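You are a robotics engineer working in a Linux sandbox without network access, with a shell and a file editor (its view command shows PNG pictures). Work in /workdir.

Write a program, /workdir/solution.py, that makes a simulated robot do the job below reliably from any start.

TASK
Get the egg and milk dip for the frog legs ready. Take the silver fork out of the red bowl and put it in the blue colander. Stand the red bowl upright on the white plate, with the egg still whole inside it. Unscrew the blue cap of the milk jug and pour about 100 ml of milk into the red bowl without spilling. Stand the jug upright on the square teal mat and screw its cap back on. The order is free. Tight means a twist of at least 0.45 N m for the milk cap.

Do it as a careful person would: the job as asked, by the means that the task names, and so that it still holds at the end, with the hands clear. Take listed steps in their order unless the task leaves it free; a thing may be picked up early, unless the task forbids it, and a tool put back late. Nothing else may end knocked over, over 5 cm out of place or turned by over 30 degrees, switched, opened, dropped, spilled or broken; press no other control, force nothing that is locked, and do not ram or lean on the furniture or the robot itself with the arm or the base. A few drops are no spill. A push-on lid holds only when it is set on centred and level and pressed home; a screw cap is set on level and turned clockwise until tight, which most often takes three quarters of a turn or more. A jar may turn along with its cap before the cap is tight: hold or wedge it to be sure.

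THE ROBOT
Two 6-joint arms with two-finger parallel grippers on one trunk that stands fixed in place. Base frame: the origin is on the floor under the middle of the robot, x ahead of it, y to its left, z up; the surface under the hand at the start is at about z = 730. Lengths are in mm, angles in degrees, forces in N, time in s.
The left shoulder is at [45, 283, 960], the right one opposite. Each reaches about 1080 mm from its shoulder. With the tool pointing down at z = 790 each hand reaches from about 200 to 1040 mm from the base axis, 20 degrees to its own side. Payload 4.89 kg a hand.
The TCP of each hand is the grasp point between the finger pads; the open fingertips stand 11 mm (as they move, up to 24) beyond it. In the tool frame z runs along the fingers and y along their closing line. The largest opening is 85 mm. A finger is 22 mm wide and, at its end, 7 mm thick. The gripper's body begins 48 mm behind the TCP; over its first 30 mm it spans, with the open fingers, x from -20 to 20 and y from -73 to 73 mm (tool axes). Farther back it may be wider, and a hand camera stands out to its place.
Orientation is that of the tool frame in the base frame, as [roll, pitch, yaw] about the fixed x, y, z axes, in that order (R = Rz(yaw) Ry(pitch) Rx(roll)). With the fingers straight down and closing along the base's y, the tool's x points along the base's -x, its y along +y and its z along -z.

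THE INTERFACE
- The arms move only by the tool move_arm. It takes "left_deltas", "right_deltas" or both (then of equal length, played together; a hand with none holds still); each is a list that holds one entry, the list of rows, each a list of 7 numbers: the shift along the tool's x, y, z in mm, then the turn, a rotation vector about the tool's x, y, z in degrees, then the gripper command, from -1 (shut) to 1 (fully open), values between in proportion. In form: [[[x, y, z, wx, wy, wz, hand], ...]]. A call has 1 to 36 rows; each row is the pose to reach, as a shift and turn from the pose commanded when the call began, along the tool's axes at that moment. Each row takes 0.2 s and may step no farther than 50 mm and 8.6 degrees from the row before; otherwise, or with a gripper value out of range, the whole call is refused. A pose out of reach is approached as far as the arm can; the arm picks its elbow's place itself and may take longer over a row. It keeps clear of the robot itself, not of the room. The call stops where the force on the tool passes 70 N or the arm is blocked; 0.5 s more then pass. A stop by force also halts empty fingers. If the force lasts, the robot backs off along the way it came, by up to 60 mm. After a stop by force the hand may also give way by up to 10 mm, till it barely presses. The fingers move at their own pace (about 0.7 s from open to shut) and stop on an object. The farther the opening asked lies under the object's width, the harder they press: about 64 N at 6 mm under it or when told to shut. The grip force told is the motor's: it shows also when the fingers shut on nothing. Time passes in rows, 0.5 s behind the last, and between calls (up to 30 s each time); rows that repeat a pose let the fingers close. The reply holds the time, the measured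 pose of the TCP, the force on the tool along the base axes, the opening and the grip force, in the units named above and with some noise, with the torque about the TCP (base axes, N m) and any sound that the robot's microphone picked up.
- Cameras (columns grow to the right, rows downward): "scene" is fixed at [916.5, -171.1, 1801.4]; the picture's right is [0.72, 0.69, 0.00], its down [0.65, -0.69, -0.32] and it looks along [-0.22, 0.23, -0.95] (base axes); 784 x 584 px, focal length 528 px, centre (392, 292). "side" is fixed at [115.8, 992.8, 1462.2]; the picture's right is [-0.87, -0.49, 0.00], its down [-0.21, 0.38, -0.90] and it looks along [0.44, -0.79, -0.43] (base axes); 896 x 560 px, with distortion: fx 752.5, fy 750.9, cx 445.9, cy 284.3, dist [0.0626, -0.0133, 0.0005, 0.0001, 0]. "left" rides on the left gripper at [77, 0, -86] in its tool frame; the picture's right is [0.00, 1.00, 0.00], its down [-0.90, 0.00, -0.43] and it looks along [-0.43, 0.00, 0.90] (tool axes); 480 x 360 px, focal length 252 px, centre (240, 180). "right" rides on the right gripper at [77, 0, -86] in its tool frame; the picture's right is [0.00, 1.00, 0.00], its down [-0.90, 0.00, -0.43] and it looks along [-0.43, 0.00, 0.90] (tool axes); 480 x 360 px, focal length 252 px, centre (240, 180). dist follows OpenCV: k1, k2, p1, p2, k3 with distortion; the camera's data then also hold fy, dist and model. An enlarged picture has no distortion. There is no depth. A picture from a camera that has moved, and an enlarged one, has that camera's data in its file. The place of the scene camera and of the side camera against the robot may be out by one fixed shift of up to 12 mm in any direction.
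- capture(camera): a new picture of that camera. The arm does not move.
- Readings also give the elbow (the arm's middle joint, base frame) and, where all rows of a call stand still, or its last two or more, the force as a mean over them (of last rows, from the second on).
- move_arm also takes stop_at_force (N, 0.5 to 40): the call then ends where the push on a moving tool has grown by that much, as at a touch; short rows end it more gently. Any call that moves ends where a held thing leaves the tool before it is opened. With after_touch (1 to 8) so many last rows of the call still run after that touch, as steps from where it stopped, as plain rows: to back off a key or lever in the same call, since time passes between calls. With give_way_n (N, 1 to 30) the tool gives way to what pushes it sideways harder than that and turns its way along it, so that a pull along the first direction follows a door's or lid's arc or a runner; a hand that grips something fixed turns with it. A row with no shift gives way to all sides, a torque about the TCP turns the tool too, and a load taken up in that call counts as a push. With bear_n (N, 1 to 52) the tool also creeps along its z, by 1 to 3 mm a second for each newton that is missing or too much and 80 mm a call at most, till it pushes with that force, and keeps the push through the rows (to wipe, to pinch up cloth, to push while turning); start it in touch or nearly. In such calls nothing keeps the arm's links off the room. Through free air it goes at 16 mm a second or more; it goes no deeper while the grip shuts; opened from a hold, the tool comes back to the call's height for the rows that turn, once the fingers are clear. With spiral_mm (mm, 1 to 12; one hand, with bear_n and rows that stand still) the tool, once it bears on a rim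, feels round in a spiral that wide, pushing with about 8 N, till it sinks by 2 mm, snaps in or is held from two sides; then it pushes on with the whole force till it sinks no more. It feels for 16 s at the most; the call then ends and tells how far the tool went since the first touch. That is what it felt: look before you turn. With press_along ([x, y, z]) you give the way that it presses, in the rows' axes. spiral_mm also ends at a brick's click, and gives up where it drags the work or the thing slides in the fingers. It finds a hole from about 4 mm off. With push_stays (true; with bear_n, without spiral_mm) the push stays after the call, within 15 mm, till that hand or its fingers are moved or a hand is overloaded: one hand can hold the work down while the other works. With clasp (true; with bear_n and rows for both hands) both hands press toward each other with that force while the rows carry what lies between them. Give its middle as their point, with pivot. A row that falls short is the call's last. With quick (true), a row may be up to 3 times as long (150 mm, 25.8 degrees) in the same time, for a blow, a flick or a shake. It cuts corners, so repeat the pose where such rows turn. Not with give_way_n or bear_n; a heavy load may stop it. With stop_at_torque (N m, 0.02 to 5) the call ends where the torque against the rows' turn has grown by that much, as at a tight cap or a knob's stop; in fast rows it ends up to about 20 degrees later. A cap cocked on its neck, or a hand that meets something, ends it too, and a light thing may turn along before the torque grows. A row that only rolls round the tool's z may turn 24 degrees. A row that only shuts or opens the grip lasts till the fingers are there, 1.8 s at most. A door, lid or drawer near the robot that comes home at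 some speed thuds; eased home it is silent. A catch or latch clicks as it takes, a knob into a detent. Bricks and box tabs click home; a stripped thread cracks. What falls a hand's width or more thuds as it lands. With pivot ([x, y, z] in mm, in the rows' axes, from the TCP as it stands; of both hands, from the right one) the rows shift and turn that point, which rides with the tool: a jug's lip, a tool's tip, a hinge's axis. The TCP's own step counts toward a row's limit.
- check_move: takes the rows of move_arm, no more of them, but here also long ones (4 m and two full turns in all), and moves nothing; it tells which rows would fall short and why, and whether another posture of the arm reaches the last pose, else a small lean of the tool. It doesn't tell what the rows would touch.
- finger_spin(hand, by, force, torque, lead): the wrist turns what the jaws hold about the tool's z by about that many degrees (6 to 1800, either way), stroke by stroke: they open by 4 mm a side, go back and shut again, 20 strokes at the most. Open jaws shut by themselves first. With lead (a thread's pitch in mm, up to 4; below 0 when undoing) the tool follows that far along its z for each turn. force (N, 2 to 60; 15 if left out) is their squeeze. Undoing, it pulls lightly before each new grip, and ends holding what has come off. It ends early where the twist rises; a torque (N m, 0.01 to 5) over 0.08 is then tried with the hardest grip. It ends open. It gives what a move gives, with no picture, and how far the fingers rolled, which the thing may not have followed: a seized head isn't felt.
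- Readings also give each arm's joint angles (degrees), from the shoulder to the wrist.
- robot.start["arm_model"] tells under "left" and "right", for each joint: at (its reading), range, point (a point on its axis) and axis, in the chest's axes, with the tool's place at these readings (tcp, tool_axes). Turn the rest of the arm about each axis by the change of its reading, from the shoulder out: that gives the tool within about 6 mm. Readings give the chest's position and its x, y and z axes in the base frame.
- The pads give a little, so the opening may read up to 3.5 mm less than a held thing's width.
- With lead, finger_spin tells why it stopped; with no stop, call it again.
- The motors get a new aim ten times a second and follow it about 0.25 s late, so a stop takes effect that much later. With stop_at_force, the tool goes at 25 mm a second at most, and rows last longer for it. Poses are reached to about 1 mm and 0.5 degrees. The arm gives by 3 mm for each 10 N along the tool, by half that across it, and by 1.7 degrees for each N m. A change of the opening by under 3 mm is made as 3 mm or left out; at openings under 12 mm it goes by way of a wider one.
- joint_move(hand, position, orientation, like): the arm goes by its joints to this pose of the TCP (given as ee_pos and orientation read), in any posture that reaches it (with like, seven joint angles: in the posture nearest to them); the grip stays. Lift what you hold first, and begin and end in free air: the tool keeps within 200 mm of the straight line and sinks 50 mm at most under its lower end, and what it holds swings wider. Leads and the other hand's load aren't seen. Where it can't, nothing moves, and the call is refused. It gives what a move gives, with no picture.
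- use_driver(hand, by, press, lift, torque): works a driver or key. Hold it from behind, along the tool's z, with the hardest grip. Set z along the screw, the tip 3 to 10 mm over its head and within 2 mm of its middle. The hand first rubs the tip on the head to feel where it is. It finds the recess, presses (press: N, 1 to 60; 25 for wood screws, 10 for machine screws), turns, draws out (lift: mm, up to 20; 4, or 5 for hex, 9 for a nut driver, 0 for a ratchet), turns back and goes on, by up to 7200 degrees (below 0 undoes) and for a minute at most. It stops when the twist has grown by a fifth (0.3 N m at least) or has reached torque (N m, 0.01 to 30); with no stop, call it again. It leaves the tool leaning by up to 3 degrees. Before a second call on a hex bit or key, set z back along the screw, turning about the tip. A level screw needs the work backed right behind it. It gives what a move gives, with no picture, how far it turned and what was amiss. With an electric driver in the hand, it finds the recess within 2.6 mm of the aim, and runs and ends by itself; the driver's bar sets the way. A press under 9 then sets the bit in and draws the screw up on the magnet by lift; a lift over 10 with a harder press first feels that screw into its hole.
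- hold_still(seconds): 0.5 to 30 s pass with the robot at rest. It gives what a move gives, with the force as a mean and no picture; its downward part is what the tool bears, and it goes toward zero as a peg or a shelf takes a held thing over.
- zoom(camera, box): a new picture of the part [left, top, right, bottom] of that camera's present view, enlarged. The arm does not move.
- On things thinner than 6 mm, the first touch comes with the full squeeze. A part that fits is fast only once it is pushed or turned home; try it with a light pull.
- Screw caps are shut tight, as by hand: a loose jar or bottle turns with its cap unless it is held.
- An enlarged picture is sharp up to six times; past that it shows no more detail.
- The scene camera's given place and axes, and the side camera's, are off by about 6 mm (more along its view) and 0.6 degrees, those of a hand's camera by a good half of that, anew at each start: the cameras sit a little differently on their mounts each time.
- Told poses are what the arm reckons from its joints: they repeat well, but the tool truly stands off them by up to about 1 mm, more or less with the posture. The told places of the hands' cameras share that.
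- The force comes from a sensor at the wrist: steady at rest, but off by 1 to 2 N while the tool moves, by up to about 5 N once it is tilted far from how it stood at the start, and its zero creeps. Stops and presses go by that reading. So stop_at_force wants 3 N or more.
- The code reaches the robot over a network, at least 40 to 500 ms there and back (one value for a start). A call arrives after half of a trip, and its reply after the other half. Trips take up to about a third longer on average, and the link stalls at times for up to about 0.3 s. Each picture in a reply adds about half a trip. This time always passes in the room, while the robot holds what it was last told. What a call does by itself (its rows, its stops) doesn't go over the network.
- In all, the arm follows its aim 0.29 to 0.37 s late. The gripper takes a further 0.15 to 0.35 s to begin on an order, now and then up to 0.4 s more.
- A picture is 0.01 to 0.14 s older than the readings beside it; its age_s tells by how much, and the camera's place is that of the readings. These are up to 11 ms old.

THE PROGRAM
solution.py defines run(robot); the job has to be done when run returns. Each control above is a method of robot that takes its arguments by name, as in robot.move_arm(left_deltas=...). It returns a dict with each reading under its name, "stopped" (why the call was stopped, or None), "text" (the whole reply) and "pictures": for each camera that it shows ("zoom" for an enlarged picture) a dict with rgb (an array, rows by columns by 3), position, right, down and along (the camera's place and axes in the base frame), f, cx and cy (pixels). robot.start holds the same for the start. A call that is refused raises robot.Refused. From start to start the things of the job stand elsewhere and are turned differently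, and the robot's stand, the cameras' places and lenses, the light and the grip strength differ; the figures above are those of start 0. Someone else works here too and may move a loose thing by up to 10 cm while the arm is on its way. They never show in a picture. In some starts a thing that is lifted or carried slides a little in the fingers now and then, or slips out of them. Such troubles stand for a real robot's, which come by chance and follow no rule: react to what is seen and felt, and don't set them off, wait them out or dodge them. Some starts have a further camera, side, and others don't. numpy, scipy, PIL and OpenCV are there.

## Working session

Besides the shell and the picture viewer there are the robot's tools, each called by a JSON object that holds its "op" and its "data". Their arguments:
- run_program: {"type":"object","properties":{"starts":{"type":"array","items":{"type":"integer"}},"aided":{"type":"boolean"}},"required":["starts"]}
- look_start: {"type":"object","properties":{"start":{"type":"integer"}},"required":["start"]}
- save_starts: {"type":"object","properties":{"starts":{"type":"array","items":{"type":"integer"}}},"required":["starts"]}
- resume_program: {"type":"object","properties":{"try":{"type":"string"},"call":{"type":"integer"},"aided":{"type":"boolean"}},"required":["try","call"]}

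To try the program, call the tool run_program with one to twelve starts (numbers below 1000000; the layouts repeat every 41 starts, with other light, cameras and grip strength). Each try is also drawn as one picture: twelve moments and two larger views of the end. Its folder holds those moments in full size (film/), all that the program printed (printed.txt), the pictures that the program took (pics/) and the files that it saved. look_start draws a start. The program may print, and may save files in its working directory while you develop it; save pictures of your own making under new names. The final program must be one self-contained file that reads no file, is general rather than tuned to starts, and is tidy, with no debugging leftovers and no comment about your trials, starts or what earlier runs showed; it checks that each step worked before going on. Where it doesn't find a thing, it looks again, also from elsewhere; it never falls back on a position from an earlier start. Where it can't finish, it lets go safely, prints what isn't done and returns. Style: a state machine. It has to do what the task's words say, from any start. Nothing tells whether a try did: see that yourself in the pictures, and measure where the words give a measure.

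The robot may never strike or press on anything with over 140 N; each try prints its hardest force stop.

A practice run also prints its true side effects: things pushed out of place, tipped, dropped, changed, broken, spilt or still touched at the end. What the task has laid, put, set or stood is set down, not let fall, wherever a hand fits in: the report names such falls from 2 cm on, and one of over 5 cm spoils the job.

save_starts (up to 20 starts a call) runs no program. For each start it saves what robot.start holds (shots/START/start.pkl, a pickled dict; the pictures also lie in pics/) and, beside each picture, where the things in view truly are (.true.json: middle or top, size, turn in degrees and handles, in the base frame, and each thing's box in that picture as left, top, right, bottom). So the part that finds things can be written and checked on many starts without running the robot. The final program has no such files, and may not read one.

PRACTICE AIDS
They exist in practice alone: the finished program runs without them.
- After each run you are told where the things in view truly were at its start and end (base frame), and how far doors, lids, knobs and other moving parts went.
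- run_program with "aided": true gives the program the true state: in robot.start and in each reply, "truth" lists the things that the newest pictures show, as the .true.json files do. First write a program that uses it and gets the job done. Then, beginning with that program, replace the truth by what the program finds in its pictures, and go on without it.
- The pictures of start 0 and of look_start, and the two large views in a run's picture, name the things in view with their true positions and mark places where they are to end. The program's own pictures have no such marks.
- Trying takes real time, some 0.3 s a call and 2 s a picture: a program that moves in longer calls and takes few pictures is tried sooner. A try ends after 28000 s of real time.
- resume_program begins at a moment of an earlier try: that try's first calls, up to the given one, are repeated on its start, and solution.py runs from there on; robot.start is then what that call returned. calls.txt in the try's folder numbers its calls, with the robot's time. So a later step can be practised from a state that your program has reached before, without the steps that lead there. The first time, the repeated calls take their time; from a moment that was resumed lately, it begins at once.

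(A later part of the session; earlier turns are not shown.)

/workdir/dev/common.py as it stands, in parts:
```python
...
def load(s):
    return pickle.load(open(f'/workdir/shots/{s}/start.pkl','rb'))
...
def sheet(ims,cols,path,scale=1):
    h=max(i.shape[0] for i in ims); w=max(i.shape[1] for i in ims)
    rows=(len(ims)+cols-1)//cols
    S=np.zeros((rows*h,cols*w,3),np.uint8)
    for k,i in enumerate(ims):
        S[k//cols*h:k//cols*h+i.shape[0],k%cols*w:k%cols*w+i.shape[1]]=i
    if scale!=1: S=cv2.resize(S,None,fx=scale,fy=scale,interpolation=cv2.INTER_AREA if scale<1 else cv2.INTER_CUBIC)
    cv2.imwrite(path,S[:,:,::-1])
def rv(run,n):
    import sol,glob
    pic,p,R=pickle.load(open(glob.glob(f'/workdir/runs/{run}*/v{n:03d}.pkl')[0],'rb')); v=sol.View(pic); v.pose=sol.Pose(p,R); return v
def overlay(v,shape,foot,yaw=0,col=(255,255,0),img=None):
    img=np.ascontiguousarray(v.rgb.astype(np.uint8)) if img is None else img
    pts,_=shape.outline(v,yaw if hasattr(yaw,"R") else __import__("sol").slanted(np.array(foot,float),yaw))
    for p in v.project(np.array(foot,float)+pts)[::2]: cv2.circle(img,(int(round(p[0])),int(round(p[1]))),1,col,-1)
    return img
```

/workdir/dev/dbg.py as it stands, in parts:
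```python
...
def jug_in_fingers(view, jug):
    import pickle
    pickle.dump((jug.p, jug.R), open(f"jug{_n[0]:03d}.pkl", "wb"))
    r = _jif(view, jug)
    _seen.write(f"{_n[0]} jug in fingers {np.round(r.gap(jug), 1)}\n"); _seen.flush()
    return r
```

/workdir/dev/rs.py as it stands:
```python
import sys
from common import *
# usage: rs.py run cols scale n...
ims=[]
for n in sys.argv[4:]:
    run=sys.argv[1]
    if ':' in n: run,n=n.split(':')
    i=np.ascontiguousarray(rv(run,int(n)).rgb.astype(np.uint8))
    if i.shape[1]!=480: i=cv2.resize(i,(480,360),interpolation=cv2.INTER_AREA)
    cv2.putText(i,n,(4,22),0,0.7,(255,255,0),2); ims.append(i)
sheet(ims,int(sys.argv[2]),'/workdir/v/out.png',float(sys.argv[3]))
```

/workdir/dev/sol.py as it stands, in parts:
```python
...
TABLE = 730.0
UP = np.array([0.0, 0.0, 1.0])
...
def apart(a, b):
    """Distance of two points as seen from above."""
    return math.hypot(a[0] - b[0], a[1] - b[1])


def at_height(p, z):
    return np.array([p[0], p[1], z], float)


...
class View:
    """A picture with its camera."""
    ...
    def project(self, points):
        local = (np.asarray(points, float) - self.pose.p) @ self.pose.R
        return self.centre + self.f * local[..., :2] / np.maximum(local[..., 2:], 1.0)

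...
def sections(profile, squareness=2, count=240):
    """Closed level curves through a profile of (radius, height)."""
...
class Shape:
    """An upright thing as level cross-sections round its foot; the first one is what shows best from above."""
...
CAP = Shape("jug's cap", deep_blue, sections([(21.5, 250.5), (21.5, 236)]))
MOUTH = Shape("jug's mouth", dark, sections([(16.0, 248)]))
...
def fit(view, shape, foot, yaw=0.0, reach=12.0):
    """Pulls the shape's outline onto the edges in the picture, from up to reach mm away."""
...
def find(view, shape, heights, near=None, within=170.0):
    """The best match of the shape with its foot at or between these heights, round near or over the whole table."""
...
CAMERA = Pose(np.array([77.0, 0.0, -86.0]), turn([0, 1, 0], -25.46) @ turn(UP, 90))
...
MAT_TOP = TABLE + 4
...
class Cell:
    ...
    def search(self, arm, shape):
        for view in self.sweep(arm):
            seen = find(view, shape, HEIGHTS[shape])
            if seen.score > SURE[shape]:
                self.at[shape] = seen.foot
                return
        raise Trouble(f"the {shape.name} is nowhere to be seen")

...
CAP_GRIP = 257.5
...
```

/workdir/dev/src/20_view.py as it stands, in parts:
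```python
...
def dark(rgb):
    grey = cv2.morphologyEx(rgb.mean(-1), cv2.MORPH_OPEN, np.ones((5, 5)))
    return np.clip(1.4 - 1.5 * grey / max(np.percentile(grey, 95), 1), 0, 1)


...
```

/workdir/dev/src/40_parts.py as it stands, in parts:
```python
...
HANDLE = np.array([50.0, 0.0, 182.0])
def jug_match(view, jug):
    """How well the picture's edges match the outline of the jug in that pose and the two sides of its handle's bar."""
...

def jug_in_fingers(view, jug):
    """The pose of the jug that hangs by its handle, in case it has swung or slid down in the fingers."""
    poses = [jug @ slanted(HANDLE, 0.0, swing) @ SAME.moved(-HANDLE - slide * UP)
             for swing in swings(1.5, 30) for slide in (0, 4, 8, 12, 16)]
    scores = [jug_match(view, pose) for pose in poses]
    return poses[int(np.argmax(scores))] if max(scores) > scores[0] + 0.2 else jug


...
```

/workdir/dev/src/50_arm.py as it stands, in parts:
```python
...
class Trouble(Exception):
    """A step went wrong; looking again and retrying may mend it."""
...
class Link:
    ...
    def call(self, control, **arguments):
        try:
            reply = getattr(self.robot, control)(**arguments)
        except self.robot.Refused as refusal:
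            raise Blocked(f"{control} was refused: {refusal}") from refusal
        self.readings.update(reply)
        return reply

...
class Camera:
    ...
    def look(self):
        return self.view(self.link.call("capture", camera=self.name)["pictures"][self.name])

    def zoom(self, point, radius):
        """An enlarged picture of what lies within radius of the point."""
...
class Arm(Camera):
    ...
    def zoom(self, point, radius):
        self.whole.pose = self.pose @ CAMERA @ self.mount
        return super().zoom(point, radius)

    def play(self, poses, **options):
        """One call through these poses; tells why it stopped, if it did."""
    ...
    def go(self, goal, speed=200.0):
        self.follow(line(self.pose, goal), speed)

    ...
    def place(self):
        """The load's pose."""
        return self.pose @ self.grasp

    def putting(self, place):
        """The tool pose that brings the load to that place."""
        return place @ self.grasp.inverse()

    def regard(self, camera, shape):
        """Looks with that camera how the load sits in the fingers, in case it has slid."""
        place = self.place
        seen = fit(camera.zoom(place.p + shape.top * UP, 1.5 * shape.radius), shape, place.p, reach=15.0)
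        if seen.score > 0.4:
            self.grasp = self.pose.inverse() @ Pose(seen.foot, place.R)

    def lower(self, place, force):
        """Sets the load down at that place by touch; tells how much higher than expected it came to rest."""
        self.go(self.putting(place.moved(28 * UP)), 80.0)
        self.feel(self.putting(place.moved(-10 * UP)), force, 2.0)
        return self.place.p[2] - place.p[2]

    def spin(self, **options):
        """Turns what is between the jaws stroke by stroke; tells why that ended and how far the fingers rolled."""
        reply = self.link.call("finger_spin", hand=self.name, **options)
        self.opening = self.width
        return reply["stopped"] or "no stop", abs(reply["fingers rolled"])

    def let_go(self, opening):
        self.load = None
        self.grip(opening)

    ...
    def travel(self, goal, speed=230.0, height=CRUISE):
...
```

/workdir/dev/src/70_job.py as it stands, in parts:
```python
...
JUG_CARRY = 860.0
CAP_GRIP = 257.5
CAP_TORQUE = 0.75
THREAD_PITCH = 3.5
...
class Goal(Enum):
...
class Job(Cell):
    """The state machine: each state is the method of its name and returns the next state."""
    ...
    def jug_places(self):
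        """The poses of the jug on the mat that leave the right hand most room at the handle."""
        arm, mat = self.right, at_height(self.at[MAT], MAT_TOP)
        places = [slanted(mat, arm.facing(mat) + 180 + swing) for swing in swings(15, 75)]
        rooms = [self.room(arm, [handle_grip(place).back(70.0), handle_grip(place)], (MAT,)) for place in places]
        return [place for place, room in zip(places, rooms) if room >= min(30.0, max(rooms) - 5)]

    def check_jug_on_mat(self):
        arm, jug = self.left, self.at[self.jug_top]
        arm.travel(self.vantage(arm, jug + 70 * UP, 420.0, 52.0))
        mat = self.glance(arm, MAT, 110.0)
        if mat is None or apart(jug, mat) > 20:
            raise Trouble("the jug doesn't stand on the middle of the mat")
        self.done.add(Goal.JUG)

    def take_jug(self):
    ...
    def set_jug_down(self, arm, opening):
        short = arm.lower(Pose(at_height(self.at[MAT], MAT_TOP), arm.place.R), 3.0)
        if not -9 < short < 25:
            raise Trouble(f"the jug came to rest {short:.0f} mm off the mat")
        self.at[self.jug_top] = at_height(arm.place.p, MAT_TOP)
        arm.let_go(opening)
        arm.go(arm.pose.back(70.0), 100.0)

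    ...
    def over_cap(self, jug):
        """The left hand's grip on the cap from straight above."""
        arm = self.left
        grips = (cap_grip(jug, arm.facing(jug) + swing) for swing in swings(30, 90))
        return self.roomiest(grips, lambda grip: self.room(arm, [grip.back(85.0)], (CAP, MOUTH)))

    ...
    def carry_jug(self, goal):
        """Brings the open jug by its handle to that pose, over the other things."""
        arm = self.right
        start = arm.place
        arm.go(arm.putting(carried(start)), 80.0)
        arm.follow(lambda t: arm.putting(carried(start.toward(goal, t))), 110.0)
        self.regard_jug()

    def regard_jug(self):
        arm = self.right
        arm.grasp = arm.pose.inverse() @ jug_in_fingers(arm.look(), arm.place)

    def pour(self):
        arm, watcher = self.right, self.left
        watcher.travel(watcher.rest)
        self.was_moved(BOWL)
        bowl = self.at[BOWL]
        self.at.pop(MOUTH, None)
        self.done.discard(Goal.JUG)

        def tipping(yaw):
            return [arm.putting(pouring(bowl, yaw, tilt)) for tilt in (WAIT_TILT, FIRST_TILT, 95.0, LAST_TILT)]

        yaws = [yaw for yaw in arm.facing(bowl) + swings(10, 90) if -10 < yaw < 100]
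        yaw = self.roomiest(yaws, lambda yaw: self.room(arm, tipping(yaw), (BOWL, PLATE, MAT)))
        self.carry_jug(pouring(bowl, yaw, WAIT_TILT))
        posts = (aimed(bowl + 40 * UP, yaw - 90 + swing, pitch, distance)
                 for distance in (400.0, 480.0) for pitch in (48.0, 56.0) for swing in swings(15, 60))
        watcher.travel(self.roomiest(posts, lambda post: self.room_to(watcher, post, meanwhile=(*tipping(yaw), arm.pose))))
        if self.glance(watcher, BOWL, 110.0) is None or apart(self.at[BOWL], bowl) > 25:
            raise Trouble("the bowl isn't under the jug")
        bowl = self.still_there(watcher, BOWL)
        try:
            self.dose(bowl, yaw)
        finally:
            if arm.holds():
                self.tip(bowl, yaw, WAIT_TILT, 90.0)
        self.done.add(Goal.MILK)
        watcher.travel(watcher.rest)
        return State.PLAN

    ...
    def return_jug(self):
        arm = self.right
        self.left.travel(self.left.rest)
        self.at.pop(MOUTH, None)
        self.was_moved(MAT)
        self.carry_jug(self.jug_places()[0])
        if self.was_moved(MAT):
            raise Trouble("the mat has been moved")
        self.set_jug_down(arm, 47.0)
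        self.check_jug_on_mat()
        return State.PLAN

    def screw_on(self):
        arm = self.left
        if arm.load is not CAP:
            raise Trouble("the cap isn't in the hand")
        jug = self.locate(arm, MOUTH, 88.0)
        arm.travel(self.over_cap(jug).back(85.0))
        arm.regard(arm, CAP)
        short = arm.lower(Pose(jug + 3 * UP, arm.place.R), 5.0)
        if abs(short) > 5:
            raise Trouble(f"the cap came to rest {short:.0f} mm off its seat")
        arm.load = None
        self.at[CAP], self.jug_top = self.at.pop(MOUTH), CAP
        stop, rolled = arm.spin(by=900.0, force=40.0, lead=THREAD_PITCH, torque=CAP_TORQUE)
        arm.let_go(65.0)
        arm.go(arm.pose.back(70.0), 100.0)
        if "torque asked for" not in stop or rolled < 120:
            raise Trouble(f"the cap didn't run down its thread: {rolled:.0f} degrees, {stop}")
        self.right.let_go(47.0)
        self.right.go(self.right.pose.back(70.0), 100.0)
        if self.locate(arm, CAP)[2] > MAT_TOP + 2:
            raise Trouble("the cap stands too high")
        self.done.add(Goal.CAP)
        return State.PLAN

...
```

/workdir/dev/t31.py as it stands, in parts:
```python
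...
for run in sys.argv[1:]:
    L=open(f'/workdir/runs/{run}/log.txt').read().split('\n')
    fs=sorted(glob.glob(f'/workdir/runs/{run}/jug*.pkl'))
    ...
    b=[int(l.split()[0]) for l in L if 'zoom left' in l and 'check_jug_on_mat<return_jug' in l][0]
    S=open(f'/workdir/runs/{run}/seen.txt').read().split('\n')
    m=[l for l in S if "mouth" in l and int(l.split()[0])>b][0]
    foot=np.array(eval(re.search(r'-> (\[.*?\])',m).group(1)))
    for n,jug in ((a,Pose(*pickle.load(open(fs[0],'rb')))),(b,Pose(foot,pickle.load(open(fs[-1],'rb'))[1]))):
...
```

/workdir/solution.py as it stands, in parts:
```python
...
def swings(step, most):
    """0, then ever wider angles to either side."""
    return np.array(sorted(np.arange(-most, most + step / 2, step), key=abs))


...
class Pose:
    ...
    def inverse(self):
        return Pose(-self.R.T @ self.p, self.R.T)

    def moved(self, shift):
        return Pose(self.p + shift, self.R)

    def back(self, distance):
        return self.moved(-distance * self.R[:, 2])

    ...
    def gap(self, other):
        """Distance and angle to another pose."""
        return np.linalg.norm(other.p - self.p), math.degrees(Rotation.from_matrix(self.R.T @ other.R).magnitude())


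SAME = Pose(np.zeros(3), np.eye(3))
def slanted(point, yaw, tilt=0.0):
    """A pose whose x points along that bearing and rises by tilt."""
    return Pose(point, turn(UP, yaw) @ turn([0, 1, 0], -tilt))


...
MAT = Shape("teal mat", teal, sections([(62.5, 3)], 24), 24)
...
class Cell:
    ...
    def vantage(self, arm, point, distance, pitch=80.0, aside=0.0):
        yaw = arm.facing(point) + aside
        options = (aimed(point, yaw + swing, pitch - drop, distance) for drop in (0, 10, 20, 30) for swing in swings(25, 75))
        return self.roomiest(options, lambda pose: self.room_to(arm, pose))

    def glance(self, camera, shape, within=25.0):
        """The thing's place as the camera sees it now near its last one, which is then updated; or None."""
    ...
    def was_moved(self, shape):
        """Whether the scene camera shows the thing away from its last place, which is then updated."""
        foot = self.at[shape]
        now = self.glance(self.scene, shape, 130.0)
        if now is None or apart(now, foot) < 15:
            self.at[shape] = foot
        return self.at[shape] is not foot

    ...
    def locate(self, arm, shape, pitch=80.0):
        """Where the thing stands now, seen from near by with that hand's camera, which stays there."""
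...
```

```bash
cd /workdir/dev; for r in 2 8 10 11 12 13 14 15 16 82 123; do echo $r; grep -E "lower<screw_on|feel<reach<unscrew|spin<unscrew" ../runs/021_start$r/log.txt | sed 's/move_arm  play//; s/<run.* left p/ /' | cut -c1-110; grep "mouth" ../runs/021_start$r/seen.txt | tail -1; done; python3 rs.py 021_start7 4 0.8 139 227 229 250 021_start10:139 021_start10:225 021_start10:227 260
```

```text
2
136 t293.4 <feel<reach<unscrew [578, 58, 991] w62.4 g0.0 F[-0.5, -0.5, -0.3] M[0.08, -0.06, 0.0]
137 t327.4 finger_spin  spin<unscrew [575, 60, 1001] w42.4 g58.9 F[-0.6, -1.1, -0.2] M[0.17, -0.06, -0.02] STO
223 t454.7 <follow<go<lower<screw_on [575, 60, 1023] w42.4 g59.1 F[-0.2, -0.2, -0.2] M[0.04, -0.02, 0.0]
224 t458.6 <feel<lower<screw_on [575, 60, 996] w42.4 g58.7 F[-0.9, -0.7, 0.3] M[-0.1, -0.05, 0.01] STOP stoppe
220 left jug's mouth [574.3, 59.9, 733.7] -> [574.0, 60.6, 734.0] 
8
133 t272.4 <feel<reach<unscrew [710, 222, 991] w62.4 g0.0 F[-0.6, 0.1, -0.5] M[-0.02, -0.07, -0.01]
134 t306.9 finger_spin  spin<unscrew [706, 224, 1001] w42.8 g62.3 F[-0.3, -0.6, -0.5] M[0.08, -0.05, -0.02] ST
236 t441.8 <follow<go<lower<screw_on [717, 230, 1023] w42.8 g61.8 F[-0.3, -1.0, 0.2] M[0.12, -0.05, 0.01]
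237 t445.4 <feel<lower<screw_on [718, 230, 995] w42.8 g62.3 F[-0.2, 0.4, 0.6] M[-0.01, -0.04, 0.0] STOP stoppe
233 left jug's mouth [717.2, 229.6, 734.0] -> [717.1, 229.9, 734.0] 
10
133 t302.3 <feel<reach<unscrew [610, 227, 992] w62.4 g0.0 F[0.8, 0.4, 0.1] M[-0.08, 0.12, 0.03]
134 t336.1 finger_spin  spin<unscrew [607, 227, 1001] w42.8 g57.3 F[0.9, 0.2, -0.1] M[-0.05, 0.14, 0.01] STOP 
228 t478.8 <follow<go<lower<screw_on [620, 237, 1009] w42.0 g51.8 F[0.4, 0.8, 0.4] M[-0.13, 0.05, 0.0]
229 t482.7 <feel<lower<screw_on [619, 237, 982] w42.0 g52.5 F[0.8, 1.1, 0.6] M[-0.19, -0.02, 0.0] STOP stopped
225 left jug's mouth [619.5, 238.3, 733.5] -> [619.6, 238.0, 733.5] 
11
133 t281.4 <feel<reach<unscrew [425, 234, 992] w62.4 g0.1 F[-0.2, 0.3, 0.3] M[-0.06, -0.04, 0.0]
134 t315.3 finger_spin  spin<unscrew [422, 234, 1002] w42.8 g55.4 F[-0.1, 0.3, -0.6] M[-0.04, -0.01, 0.0] STOP
224 t448.6 <follow<go<lower<screw_on [426, 236, 1023] w42.8 g55.1 F[-0.5, 0.7, -0.1] M[-0.08, -0.07, 0.01]
225 t452.5 <feel<lower<screw_on [425, 236, 996] w42.8 g55.3 F[0.1, 0.9, 0.6] M[-0.09, 0.0, -0.01] STOP stopped
221 left jug's mouth [424.0, 237.0, 734.0] -> [425.6, 236.8, 734.0] 
12
134 t290.1 <feel<reach<unscrew [429, 306, 992] w62.4 g0.1 F[0.0, -1.0, -0.4] M[0.14, 0.02, 0.02]
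135 t324.9 finger_spin  spin<unscrew [425, 305, 1001] w42.8 g55.0 F[1.0, -1.0, -0.8] M[0.14, 0.11, 0.0] STOP i
233 t457.7 <follow<go<lower<screw_on [434, 317, 1023] w42.8 g53.3 F[0.3, -0.9, -1.0] M[0.12, 0.03, 0.01]
234 t461.6 <feel<lower<screw_on [434, 318, 995] w42.8 g54.2 F[0.9, -0.9, 0.5] M[0.15, 0.17, 0.03] STOP stopped
230 left jug's mouth [432.2, 318.8, 734.0] -> [434.6, 317.7, 733.9] 
13
150 t299.6 <feel<reach<unscrew [509, 136, 991] w62.4 g0.0 F[-0.1, 0.3, 0.2] M[-0.07, -0.03, -0.01]
151 t334.9 finger_spin  spin<unscrew [508, 137, 1000] w42.2 g49.6 F[-0.4, -0.1, 0.1] M[-0.01, -0.1, -0.01] STO
263 t467.8 <follow<go<lower<screw_on [523, 150, 1020] w42.2 g49.2 F[0.2, 0.5, 0.4] M[-0.09, 0.0, -0.01]
264 t471.6 <feel<lower<screw_on [523, 149, 992] w42.2 g49.1 F[-0.8, 0.2, -0.4] M[-0.06, -0.25, 0.02] STOP stop
260 left jug's mouth [523.0, 148.5, 733.0] -> [522.6, 148.9, 733.2] 
14
135 t270.4 <feel<reach<unscrew [534, -67, 991] w62.3 g0.0 F[0.2, 0.2, -0.2] M[-0.03, 0.01, 0.02]
136 t304.4 finger_spin  spin<unscrew [532, -64, 1001] w42.5 g63.1 F[0.7, 0.3, -0.6] M[-0.05, 0.07, 0.01] STOP 
236 t435.4 <follow<go<lower<screw_on [532, -62, 1023] w42.5 g63.3 F[0.6, 0.2, 0.4] M[-0.02, 0.09, 0.03]
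237 t439.2 <feel<lower<screw_on [532, -61, 995] w42.5 g63.4 F[0.3, 0.0, -0.3] M[-0.14, 0.05, 0.0] STOP stopped
233 left jug's mouth [533.0, -63.5, 734.0] -> [532.1, -61.8, 734.0] 
15
133 t277.4 <feel<reach<unscrew [413, 142, 991] w62.4 g0.0 F[0.4, 0.8, -0.4] M[-0.13, 0.05, 0.03]
134 t311.9 finger_spin  spin<unscrew [411, 141, 1001] w42.7 g59.6 F[0.6, 0.2, -0.6] M[-0.04, 0.07, 0.01] STOP 
224 t442.5 <follow<go<lower<screw_on [413, 144, 1019] w42.5 g59.5 F[0.4, 0.3, 0.5] M[-0.06, 0.06, 0.01]
225 t446.4 <feel<lower<screw_on [414, 143, 991] w42.5 g58.4 F[-0.2, 0.3, 0.6] M[-0.05, 0.03, 0.0] STOP stopped
221 left jug's mouth [413.4, 143.2, 733.9] -> [413.5, 143.2, 734.0] 
16
133 t259.6 <feel<reach<unscrew [372, 156, 992] w62.4 g0.1 F[0.4, 0.0, -0.2] M[-0.01, 0.03, 0.02]
134 t294.2 finger_spin  spin<unscrew [370, 155, 1000] w42.4 g60.5 F[0.5, -0.1, -1.3] M[0.0, 0.06, 0.0] STOP it
226 t421.2 <follow<go<lower<screw_on [370, 157, 1008] w42.4 g57.7 F[0.3, -0.3, 0.1] M[0.06, 0.03, 0.01]
227 t424.5 <feel<lower<screw_on [371, 157, 985] w42.4 g57.3 F[1.0, 0.1, 0.7] M[0.04, 0.19, 0.03] STOP stopped 
223 left jug's mouth [371.3, 157.1, 734.0] -> [370.0, 157.2, 730.0] 
82
137 t329.9 <feel<reach<unscrew [579, 98, 991] w62.3 g0.0 F[0.1, -0.4, -0.2] M[0.03, 0.01, 0.04]
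138 t364.5 finger_spin  spin<unscrew [576, 98, 1000] w42.3 g58.6 F[0.1, -0.1, -0.4] M[0.02, -0.02, 0.0] STOP i
227 t520.0 <follow<go<lower<screw_on [579, 97, 1022] w42.3 g58.2 F[-0.1, -0.2, -0.1] M[0.01, -0.03, 0.03]
228 t524.0 <feel<lower<screw_on [579, 98, 995] w42.3 g58.5 F[-0.2, -0.2, -3.9] M[0.06, -0.06, 0.02] STOP stopp
224 left jug's mouth [578.7, 99.4, 733.5] -> [578.8, 99.2, 733.3] 
123
136 t272.7 <feel<reach<unscrew [578, 99, 991] w62.4 g0.1 F[0.6, 0.6, -0.2] M[-0.08, 0.11, 0.02]
137 t306.4 finger_spin  spin<unscrew [576, 99, 1000] w42.4 g57.3 F[-0.1, -0.1, 0.3] M[0.03, 0.01, 0.0] STOP it
229 t424.6 <follow<go<lower<screw_on [582, 102, 1011] w41.9 g54.3 F[0.4, 0.1, 0.1] M[-0.03, 0.08, 0.0]
230 t428.8 <feel<lower<screw_on [582, 102, 980] w41.9 g54.0 F[0.0, -0.1, 2.2] M[-0.09, 0.02, 0.02] STOP stoppe
226 left jug's mouth [582.8, 102.2, 733.8] -> [582.6, 102.8, 733.9] 
```

View /workdir/v/out.png

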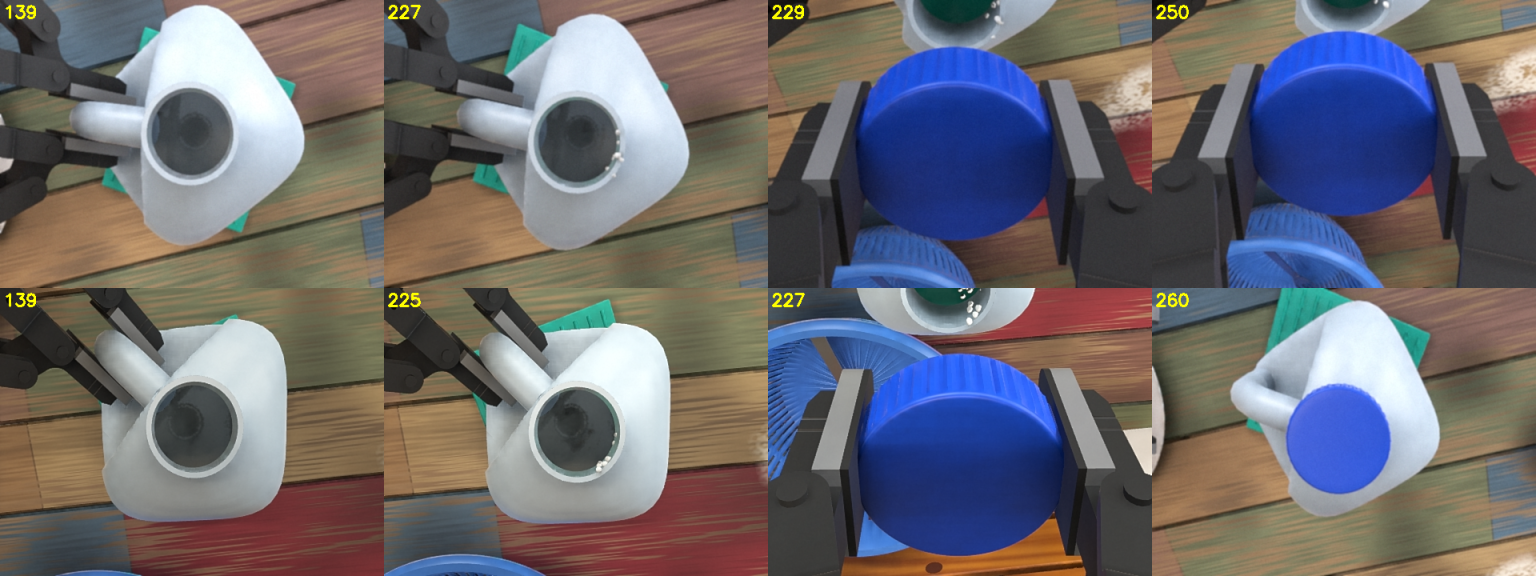

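```bash
cd /workdir/dev; cat > t32.py <<'E'
import sys,glob,pickle,re
from common import *
from sol import *
ims=[]
for run in sys.argv[1:]:
    L=open(f'/workdir/runs/{run}/log.txt').read().split('\n')
    ns=[int(l.split()[0]) for l in L if 'regard<screw_on' in l]
    for n in ns[:1]+ns[3:]:
        v=rv(run,n)
        pic=pickle.load(open(f'/workdir/runs/{run}/v{n:03d}.pkl','rb'))[0]
        told=View(pic).pose
        R=told.R@CAMERA.R.T
        p=told.p-R@CAMERA.p
        foot=p-CAP_GRIP*UP
        s=fit(v,CAP,foot,reach=15.0)
        im=overlay(v,CAP,foot)
        im=overlay(v,CAP,s.foot,0,(255,0,0),im)
        print(run,n,(R.T@(s.foot-foot)).round(1),round(s.score,2))
        cv2.putText(im,run[9:]+f':{n}',(4,22),0,0.7,(255,255,0),2)
        ims.append(im)
sheet(ims,4,'/workdir/v/out.png',0.8)
E
python3 t32.py 021_start2 021_start8 021_start10 021_start16 021_start123 021_start7 021_start13 021_start15 021_start11 021_start12 021_start82
```

```text
021_start2 222 [ 0.7 -0.3  0.2] 0.66
021_start8 235 [-0.9  1.3 -0.5] 0.71
021_start10 227 [  0.9   0.2 -13.5] 0.66
021_start16 225 [  1.2  -1.3 -11. ] 0.67
021_start123 228 [ -1.3   1.1 -12.5] 0.53
021_start7 229 [ 0.5  1.7 -6.5] 0.65
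021_start7 250 [ 0.6  1.7 -6.6] 0.72
021_start13 262 [ 0.1  0.4 -2.4] 0.72
021_start15 223 [ 0.3  0.8 -4. ] 0.74
021_start11 223 [-1.2  1.6  0.1] 0.75
021_start12 232 [-0.9 -0.4 -0.3] 0.73
021_start82 226 [ 0.2  1.7 -0.2] 0.64
```

View /workdir/v/out.png

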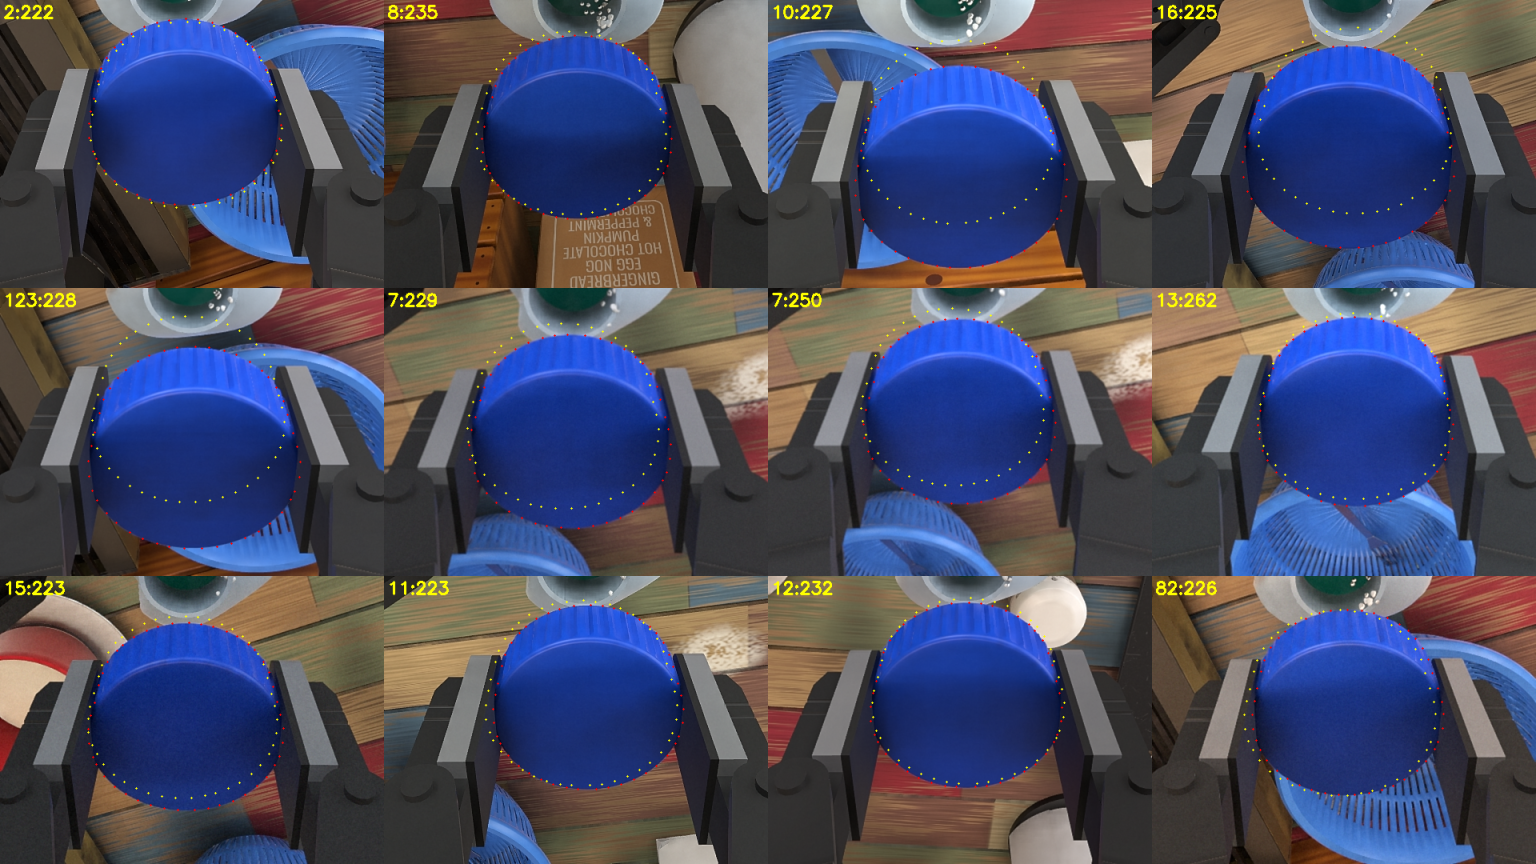

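```bash
cd /workdir/dev; cat > t33.py <<'E'
import sys,glob,pickle,re
from common import *
from sol import *
ims=[]
RING=Shape("ring", white, sections([(18.6, 248)]))
for run in sys.argv[1:]:
    S=open(f'/workdir/runs/{run}/seen.txt').read().split('\n')
    L=open(f'/workdir/runs/{run}/log.txt').read().split('\n')
    n=[int(l.split()[0]) for l in L if 'glance2<locate<screw_on' in l][0]
    m=[l for l in S if l.startswith(f'{n} ')][0]
    foot=np.array(eval(re.search(r'-> (\[.*?\])',m).group(1)))
    v=rv(run,n)
    s=fit(v,MOUTH,foot,reach=6)
    r=fit(v,RING,at_height(foot,734),reach=1.5)
    print(run,n,foot,s.foot.round(1),round(s.score,2),r.foot.round(1),round(r.score,2))
    c=v.project(foot+248*UP).astype(int)
    im=overlay(v,MOUTH,s.foot); im=overlay(v,RING,r.foot,0,(255,0,0),im)
    im=cv2.resize(im[c[1]-80:c[1]+80,c[0]-80:c[0]+80],None,fx=2.4,fy=2.4,interpolation=cv2.INTER_CUBIC)
    cv2.putText(im,run[9:]+f':{n}',(4,22),0,0.7,(255,0,0),2)
    ims.append(im)
sheet(ims,4,'/workdir/v/out.png',1)
E
python3 t33.py 021_start2 021_start8 021_start10 021_start16 021_start123 021_start7 021_start13 021_start15 021_start11 021_start12 021_start82 021_start14
```

```text
021_start2 220 [574.   60.6 734. ] [574.   60.6 734.2] 1.0 [574.2  60.7 727.9] 0.93
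021_start8 233 [717.1 229.9 734. ] [717.1 229.9 734.1] 0.93 [717.2 229.9 728.1] 0.92
021_start10 225 [619.6 238.  733.5] [619.6 238.  733.4] 0.95 [619.8 238.1 727.8] 0.92
021_start16 223 [370.  157.2 730. ] [370.1 157.2 722.6] 0.56 [371.  157.1 728.5] 0.92
021_start123 226 [582.6 102.8 733.9] [582.6 102.8 733.9] 0.98 [582.7 102.9 728.1] 0.87
021_start7 227 [413.6 207.4 730. ] [413.8 207.3 719.1] 0.64 [414.7 207.1 727.8] 0.84
021_start13 260 [522.6 148.9 733.2] [522.6 148.9 733.2] 0.95 [522.8 148.8 727.4] 0.81
021_start15 221 [413.5 143.2 734. ] [413.5 143.2 734. ] 0.98 [413.6 143.2 728.4] 0.91
021_start11 221 [425.6 236.8 734. ] [425.6 236.8 734. ] 0.95 [425.8 236.8 728.7] 0.88
021_start12 230 [434.6 317.7 733.9] [434.6 317.7 733.9] 0.96 [434.7 317.7 728.4] 0.87
021_start82 224 [578.8  99.2 733.3] [578.8  99.2 733.3] 0.94 [579.   99.2 727.4] 0.85
021_start14 233 [532.1 -61.8 734. ] [532.1 -61.8 734.5] 0.96 [532.3 -61.7 728.6] 0.9
```

View /workdir/v/out.png

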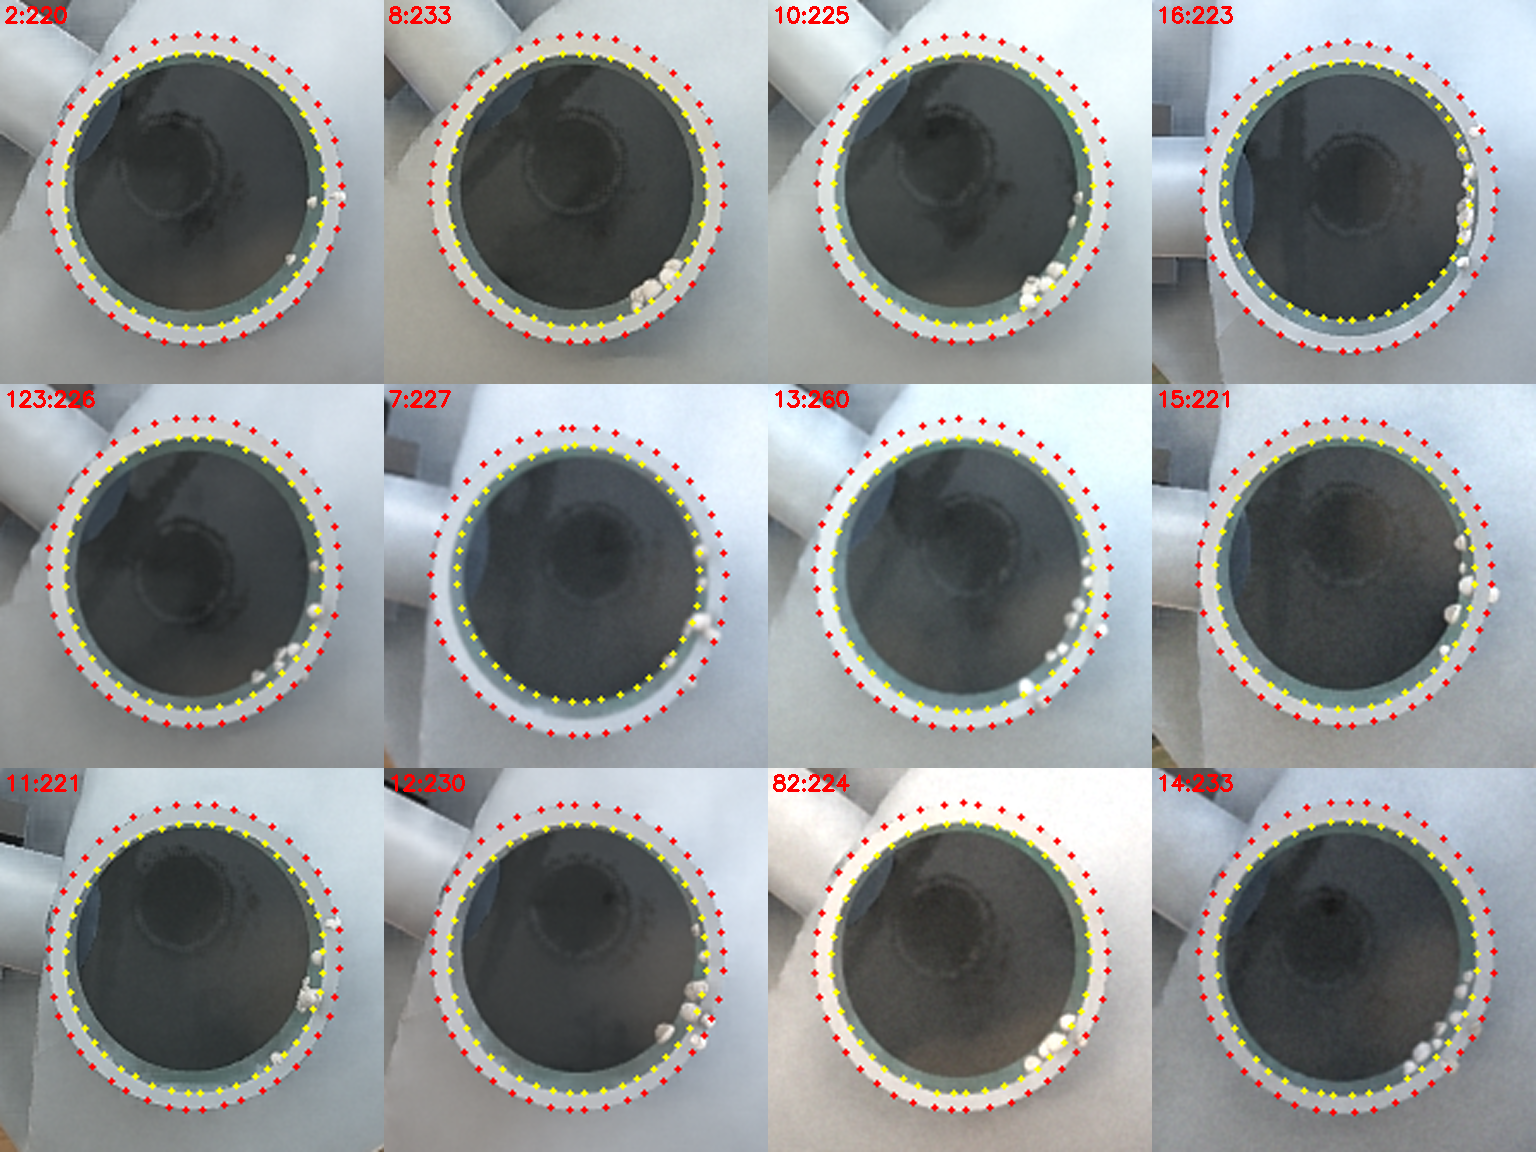

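```bash
cd /workdir/dev; cat > t34.py <<'E'
import sys,glob,pickle,re
from common import *
from sol import *
RING=Shape("ring", white, sections([(18.1, 248)]))
def mk(a,b):
    def dark(rgb):
        grey = cv2.morphologyEx(rgb.mean(-1), cv2.MORPH_OPEN, np.ones((5, 5)))
        return np.clip(a - b * grey / max(np.percentile(grey, 95), 1), 0, 1)
    return dark
cases=[]
for run in [os.path.basename(p) for p in sorted(glob.glob('/workdir/runs/02[01]_*'))]:
    if not os.path.exists(f'/workdir/runs/{run}/seen.txt'): continue
    for m in open(f'/workdir/runs/{run}/seen.txt').read().split('\n'):
        if "mouth" in m and 'None' not in m:
            n=int(m.split()[0]); foot=np.array(eval(re.search(r'-> (\[.*?\])',m).group(1)))
            v=rv(run,n); r=fit(v,RING,at_height(foot,734),reach=1.5)
            cases.append((run,n,v,r))
print(len(cases), np.percentile([c[3].score for c in cases],[0,10,50]), np.percentile([c[3].foot[2] for c in cases],[0,10,50,90,100]))
for a,b in ((1.4,1.5),(1.8,2.0),(2.1,2.5),(2.4,2.5),(2.7,3.0),(2.4,3.0),(3.4,4)):
    M=Shape("m", mk(a,b), sections([(16.0, 248)]))
    E=[]
    for run,n,v,r in cases:
        s=find(v,M,(TABLE,MAT_TOP),r.foot+[5,-4,0],35.0)
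        E.append((apart(s.foot,r.foot),s.score))
    E=np.array(E); print(a,b,'err',np.percentile(E[:,0],[50,90,100]).round(2),'score',np.percentile(E[:,1],[0,5,10,50]).round(2))
E
python3 t34.py
```

```text
51 [0.78939927 0.82547414 0.8723672 ] [732.40216711 732.88305701 733.47120788 733.98066884 734.31440216]
1.4 1.5 err [0.05 0.93 1.12] score [0.57 0.65 0.68 0.96]
1.8 2.0 err [0.04 0.11 0.13] score [0.89 0.92 0.93 0.96]
2.1 2.5 err [0.04 0.11 0.13] score [0.89 0.92 0.92 0.96]
2.4 2.5 err [0.04 0.11 0.13] score [0.89 0.93 0.93 0.96]
2.7 3.0 err [0.04 0.11 0.13] score [0.89 0.93 0.93 0.96]
2.4 3.0 err [0.04 0.11 0.13] score [0.89 0.91 0.92 0.96]
3.4 4 err [0.04 0.11 0.13] score [0.89 0.92 0.93 0.96]
```

```bash
cd /workdir/dev; python3 - <<'E'
import re
def sub(f,a,b):
    s=open(f).read(); assert s.count(a)==1,(f,a,s.count(a)); open(f,'w').write(s.replace(a,b))
sub('src/20_view.py',"1.4 - 1.5 * grey","2.4 - 2.7 * grey")
sub('src/40_parts.py','''def jug_in_fingers(view, jug):
    """The pose of the jug that hangs by its handle, in case it has swung or slid down in the fingers."""
    poses = [jug @ slanted(HANDLE, 0.0, swing) @ SAME.moved(-HANDLE - slide * UP)
             for swing in swings(1.5, 30) for slide in (0, 4, 8, 12, 16)]
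    scores = [jug_match(view, pose) for pose in poses]
    return poses[int(np.argmax(scores))] if max(scores) > scores[0] + 0.2 else jug
''','''def jug_in_fingers(views, jug):
    """The pose of the jug that hangs by its handle, in case it has swung or slid in the fingers."""
    def pose(swing, slide):
        return jug @ slanted(HANDLE, 0.0, swing) @ SAME.moved(-HANDLE - slide * UP)

    def merit(change):
        return sum(jug_match(view, pose(*change)) for view in views) - 0.006 * np.abs(change).sum()

    return pose(*max(((swing, slide) for swing in swings(1.5, 30) for slide in swings(4, 12)), key=merit))
''')
sub('src/50_arm.py','''    def spin(self, **options):''','''    def wriggle(self):
        """Feels round in a small spiral till the load sinks off the rim that it bears on."""
        self.play([self.pose] * 3, bear_n=6.0, spiral_mm=4.0)

    def spin(self, **options):''')
sub('src/70_job.py','''    def check_jug_on_mat(self):
        arm, jug = self.left, self.at[self.jug_top]
        arm.travel(self.vantage(arm, jug + 70 * UP, 420.0, 52.0))
        mat = self.glance(arm, MAT, 110.0)
        if mat is None or apart(jug, mat) > 20:
            raise Trouble("the jug doesn't stand on the middle of the mat")
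        self.done.add(Goal.JUG)
''','''    def mat_under(self, jug):
        """Where the mat lies, seen past the jug with the left hand's camera."""
        self.left.travel(self.vantage(self.left, jug + 70 * UP, 420.0, 50.0))
        mat = self.glance(self.left, MAT, 110.0)
        if mat is None or apart(jug, mat) > 30:
            raise Trouble("the mat isn't under the jug")
        return mat

    def check_jug_on_mat(self):
        if apart(self.mat_under(self.at[self.jug_top]), self.locate(self.left, self.jug_top)) > 12:
            raise Trouble("the jug doesn't stand on the middle of the mat")
        self.done.add(Goal.JUG)
''')
sub('src/70_job.py',"short = arm.lower(Pose(at_height(self.at[MAT], MAT_TOP), arm.place.R), 3.0)","short = arm.lower(slanted(at_height(self.at[MAT], MAT_TOP), arm.place.yaw), 3.0)")
sub('src/70_job.py','''110.0)
        self.regard_jug()

    def regard_jug(self):
        arm = self.right
        arm.grasp = arm.pose.inverse() @ jug_in_fingers(arm.look(), arm.place)
''','''110.0)

    def regard_jug(self):
        """Looks with both hands' cameras how the jug hangs in the right hand."""
        arm = self.right
        arm.grasp = arm.pose.inverse() @ jug_in_fingers((arm.look(), self.left.look()), arm.place)
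''')
sub('src/70_job.py','''            raise Trouble("the bowl isn't under the jug")
        bowl =''','''            raise Trouble("the bowl isn't under the jug")
        self.regard_jug()
        bowl =''')
sub('src/70_job.py','''        self.carry_jug(self.jug_places()[0])
        if self.was_moved(MAT):
            raise Trouble("the mat has been moved")
        self.set_jug_down(arm, 47.0)
''','''        place = self.jug_places()[0]
        self.carry_jug(place)
        arm.go(arm.putting(place.moved(45 * UP)), 80.0)
        self.mat_under(place.p)
        self.regard_jug()
        self.set_jug_down(arm, 47.0)
''')
sub('src/70_job.py','''        jug = self.locate(arm, MOUTH, 88.0)
        arm.travel(self.over_cap(jug).back(85.0))
        arm.regard(arm, CAP)
        short = arm.lower(Pose(jug + 3 * UP, arm.place.R), 5.0)
        if abs(short) > 5:
            raise Trouble(f"the cap came to rest {short:.0f} mm off its seat")
        arm.load = None
        self.at[CAP], self.jug_top = self.at.pop(MOUTH), CAP
''','''        seat = at_height(self.locate(arm, MOUTH, 88.0), MAT_TOP + CAP_LOOSE)
        arm.travel(self.over_cap(seat).back(85.0))
        arm.regard(arm, CAP)
        if arm.lower(Pose(seat, arm.place.R), 5.0) > 4:
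            arm.wriggle()
        if abs(arm.place.p[2] - seat[2]) > 4:
            raise Trouble("the cap didn't go over the jug's neck")
        arm.let_go(55.0)
        self.at[CAP], self.jug_top = self.at.pop(MOUTH), CAP
        arm.go(Pose(seat + CAP_GRIP * UP, arm.pose.R), 50.0)
''')
sub('src/70_job.py',"CAP_GRIP = 257.5\n","CAP_GRIP, CAP_LOOSE = 257.5, 3.5\n")
s=open('dbg.py').read()
s=s.replace("def jug_in_fingers(view, jug):","def jug_in_fingers(view, jug):").replace("{np.round(r.gap(jug), 1)}","{np.round(r.gap(jug), 1)} {np.round((jug.inverse() @ r).p, 1)}")
open('dbg.py','w').write(s)
E
cat build.py; cat > tA.py <<'E'

def run(robot):
    j = Job(robot)
    a = j.left
    a.load, a.load_width = CAP, 42.4
    print(a.pose.p)
    r = j.link.call("move_arm", left_deltas=[[[0,0,0,0,0,0,-1]]*3], bear_n=6.0, spiral_mm=4.0)
    print(r["text"])
    a.opening = 0.0
    a.let_go(55.0)
    a.go(Pose(at_height(a.pose.p, MAT_TOP + CAP_LOOSE + CAP_GRIP), a.pose.R), 50.0)
    a.zoom(a.pose.p - 10*UP, 40)
    print(a.spin(by=900.0, force=40.0, lead=THREAD_PITCH, torque=CAP_TORQUE), a.pose.p)
E
python3 build.py dbg.py tA.py; cp ../solution.py /tmp/sol_check.py; tail -5 ../solution.py
```

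```text
import glob,sys
src=''.join(open(f).read() for f in sorted(glob.glob('/workdir/dev/src/*.py')))
open('/workdir/dev/sol.py','w').write(src)
if len(sys.argv)>1:
    extra=''.join(open(f).read() for f in sys.argv[1:] if f!='final')
    open('/workdir/solution.py','w').write(src+extra)
    a.opening = 0.0
    a.let_go(55.0)
    a.go(Pose(at_height(a.pose.p, MAT_TOP + CAP_LOOSE + CAP_GRIP), a.pose.R), 50.0)
    a.zoom(a.pose.p - 10*UP, 40)
    print(a.spin(by=900.0, force=40.0, lead=THREAD_PITCH, torque=CAP_TORQUE), a.pose.p)
```

{"op": "resume_program", "data": {"try": "021_start7", "call": 231}}

```text
start 7: the program ran to its end; ended at 503 s after 8 calls; force stops 0; side effects: milk jug is still touched; picture: runs/022_start7/film.png
truly, at the start (base frame, mm): fork middle [844.0, -245.0, 877.0], turned 85.0 degrees; colander middle [820.0, 41.0, 780.0], turned -90.0 degrees; red bowl middle [857.0, -270.0, 861.0], turned -90.0 degrees; dinner plate middle [372.0, -43.0, 742.0], turned 170.0 degrees; milk jug middle [856.0, 232.0, 854.0], turned -66.0 degrees; silicone trivet middle [412.0, 198.0, 732.0], turned -123.0 degrees; milk cap middle [856.0, 232.0, 973.0], turned -66.0 degrees
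truly, at the end (base frame, mm): fork middle [811.0, 40.0, 763.0], turned -166.0 degrees; colander middle [819.0, 40.0, 780.0], turned -90.0 degrees; red bowl middle [371.0, -41.0, 775.0], turned -69.0 degrees; dinner plate middle [372.0, -43.0, 742.0], turned 170.0 degrees; milk jug middle [417.0, 204.0, 858.0], turned -72.0 degrees; silicone trivet middle [412.0, 197.0, 732.0], turned -123.0 degrees; milk cap middle [416.0, 204.0, 978.0], turned -157.0 degrees; egg middle [408.0, -33.0, 761.0], turned -175.0 degrees; dial middle [510.0, 400.0, 778.0], turned to 0.0 degrees (shut 0.0, open 355.0); kitchen timer middle [510.0, 400.0, 747.0], turned -90.0 degrees; kitchen scale tare button middle [484.0, 515.0, 749.0], slid to -0.0 (shut 0.0, open 2.0)
truly, parts that move: dial turns from 0 (shut) to 355 (open) degrees: 0 at the start, 0 to 0 on the way, 0 at the end; kitchen scale tare button slides from 0 (shut) to 2 (open) mm: -0 at the start, -0 to -0 on the way, -0 at the end; heat knob turns from 0 (shut) to 240 (open) degrees: 0 at the start, 0 to 0 on the way, 0 at the end
[414.4 206.7 996. ]
time: 467.4
left_ee_pos: [415.4, 206.5, 987.8]
left_orientation: [179.9, 0.2, 166.7]
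left_ft_force: [-0.1, 2.7, 5.4]
left_mean force: [0.67, -0.01, 5.98]
left_moment: [0.12, -0.09, -0.07]
left_grip_width: 42.4
left_gripper_force: 52.3
left_joint angles: [12.2, -9.6, 0.0, 122.0, 112.6, 90.1, -1.0]
left_elbow: [-10.9, 428.0, 1378.9]
right_ee_pos: [392.9, 158.1, 918.3]
right_orientation: [-179.9, 49.8, -113.9]
right_ft_force: [2.4, -3.6, 0.8]
right_mean force: [0.29, -1.47, 0.85]
right_moment: [0.18, 0.25, 0.28]
right_grip_width: 15.6
right_gripper_force: 54.2
right_joint angles: [41.7, 27.3, 0.0, 121.7, 196.2, 71.7, -16.3]
right_elbow: [200.9, -285.0, 1338.0]
left joints allow a turn about the tool's z of: [170.0, -170.0]
the left tool went since the first touch: [0.5, -0.5, 0.1]
chest position: [-0.1, -0.1, 960.0]
chest axes: [[1.0, 0.0, 0.0001], [0.0, 1.0, 0.0], [-0.0001, 0.0, 1.0]]
('the twist at the wrist rose to the torque asked for', 250.0) [414.1 205.  992.3]
```

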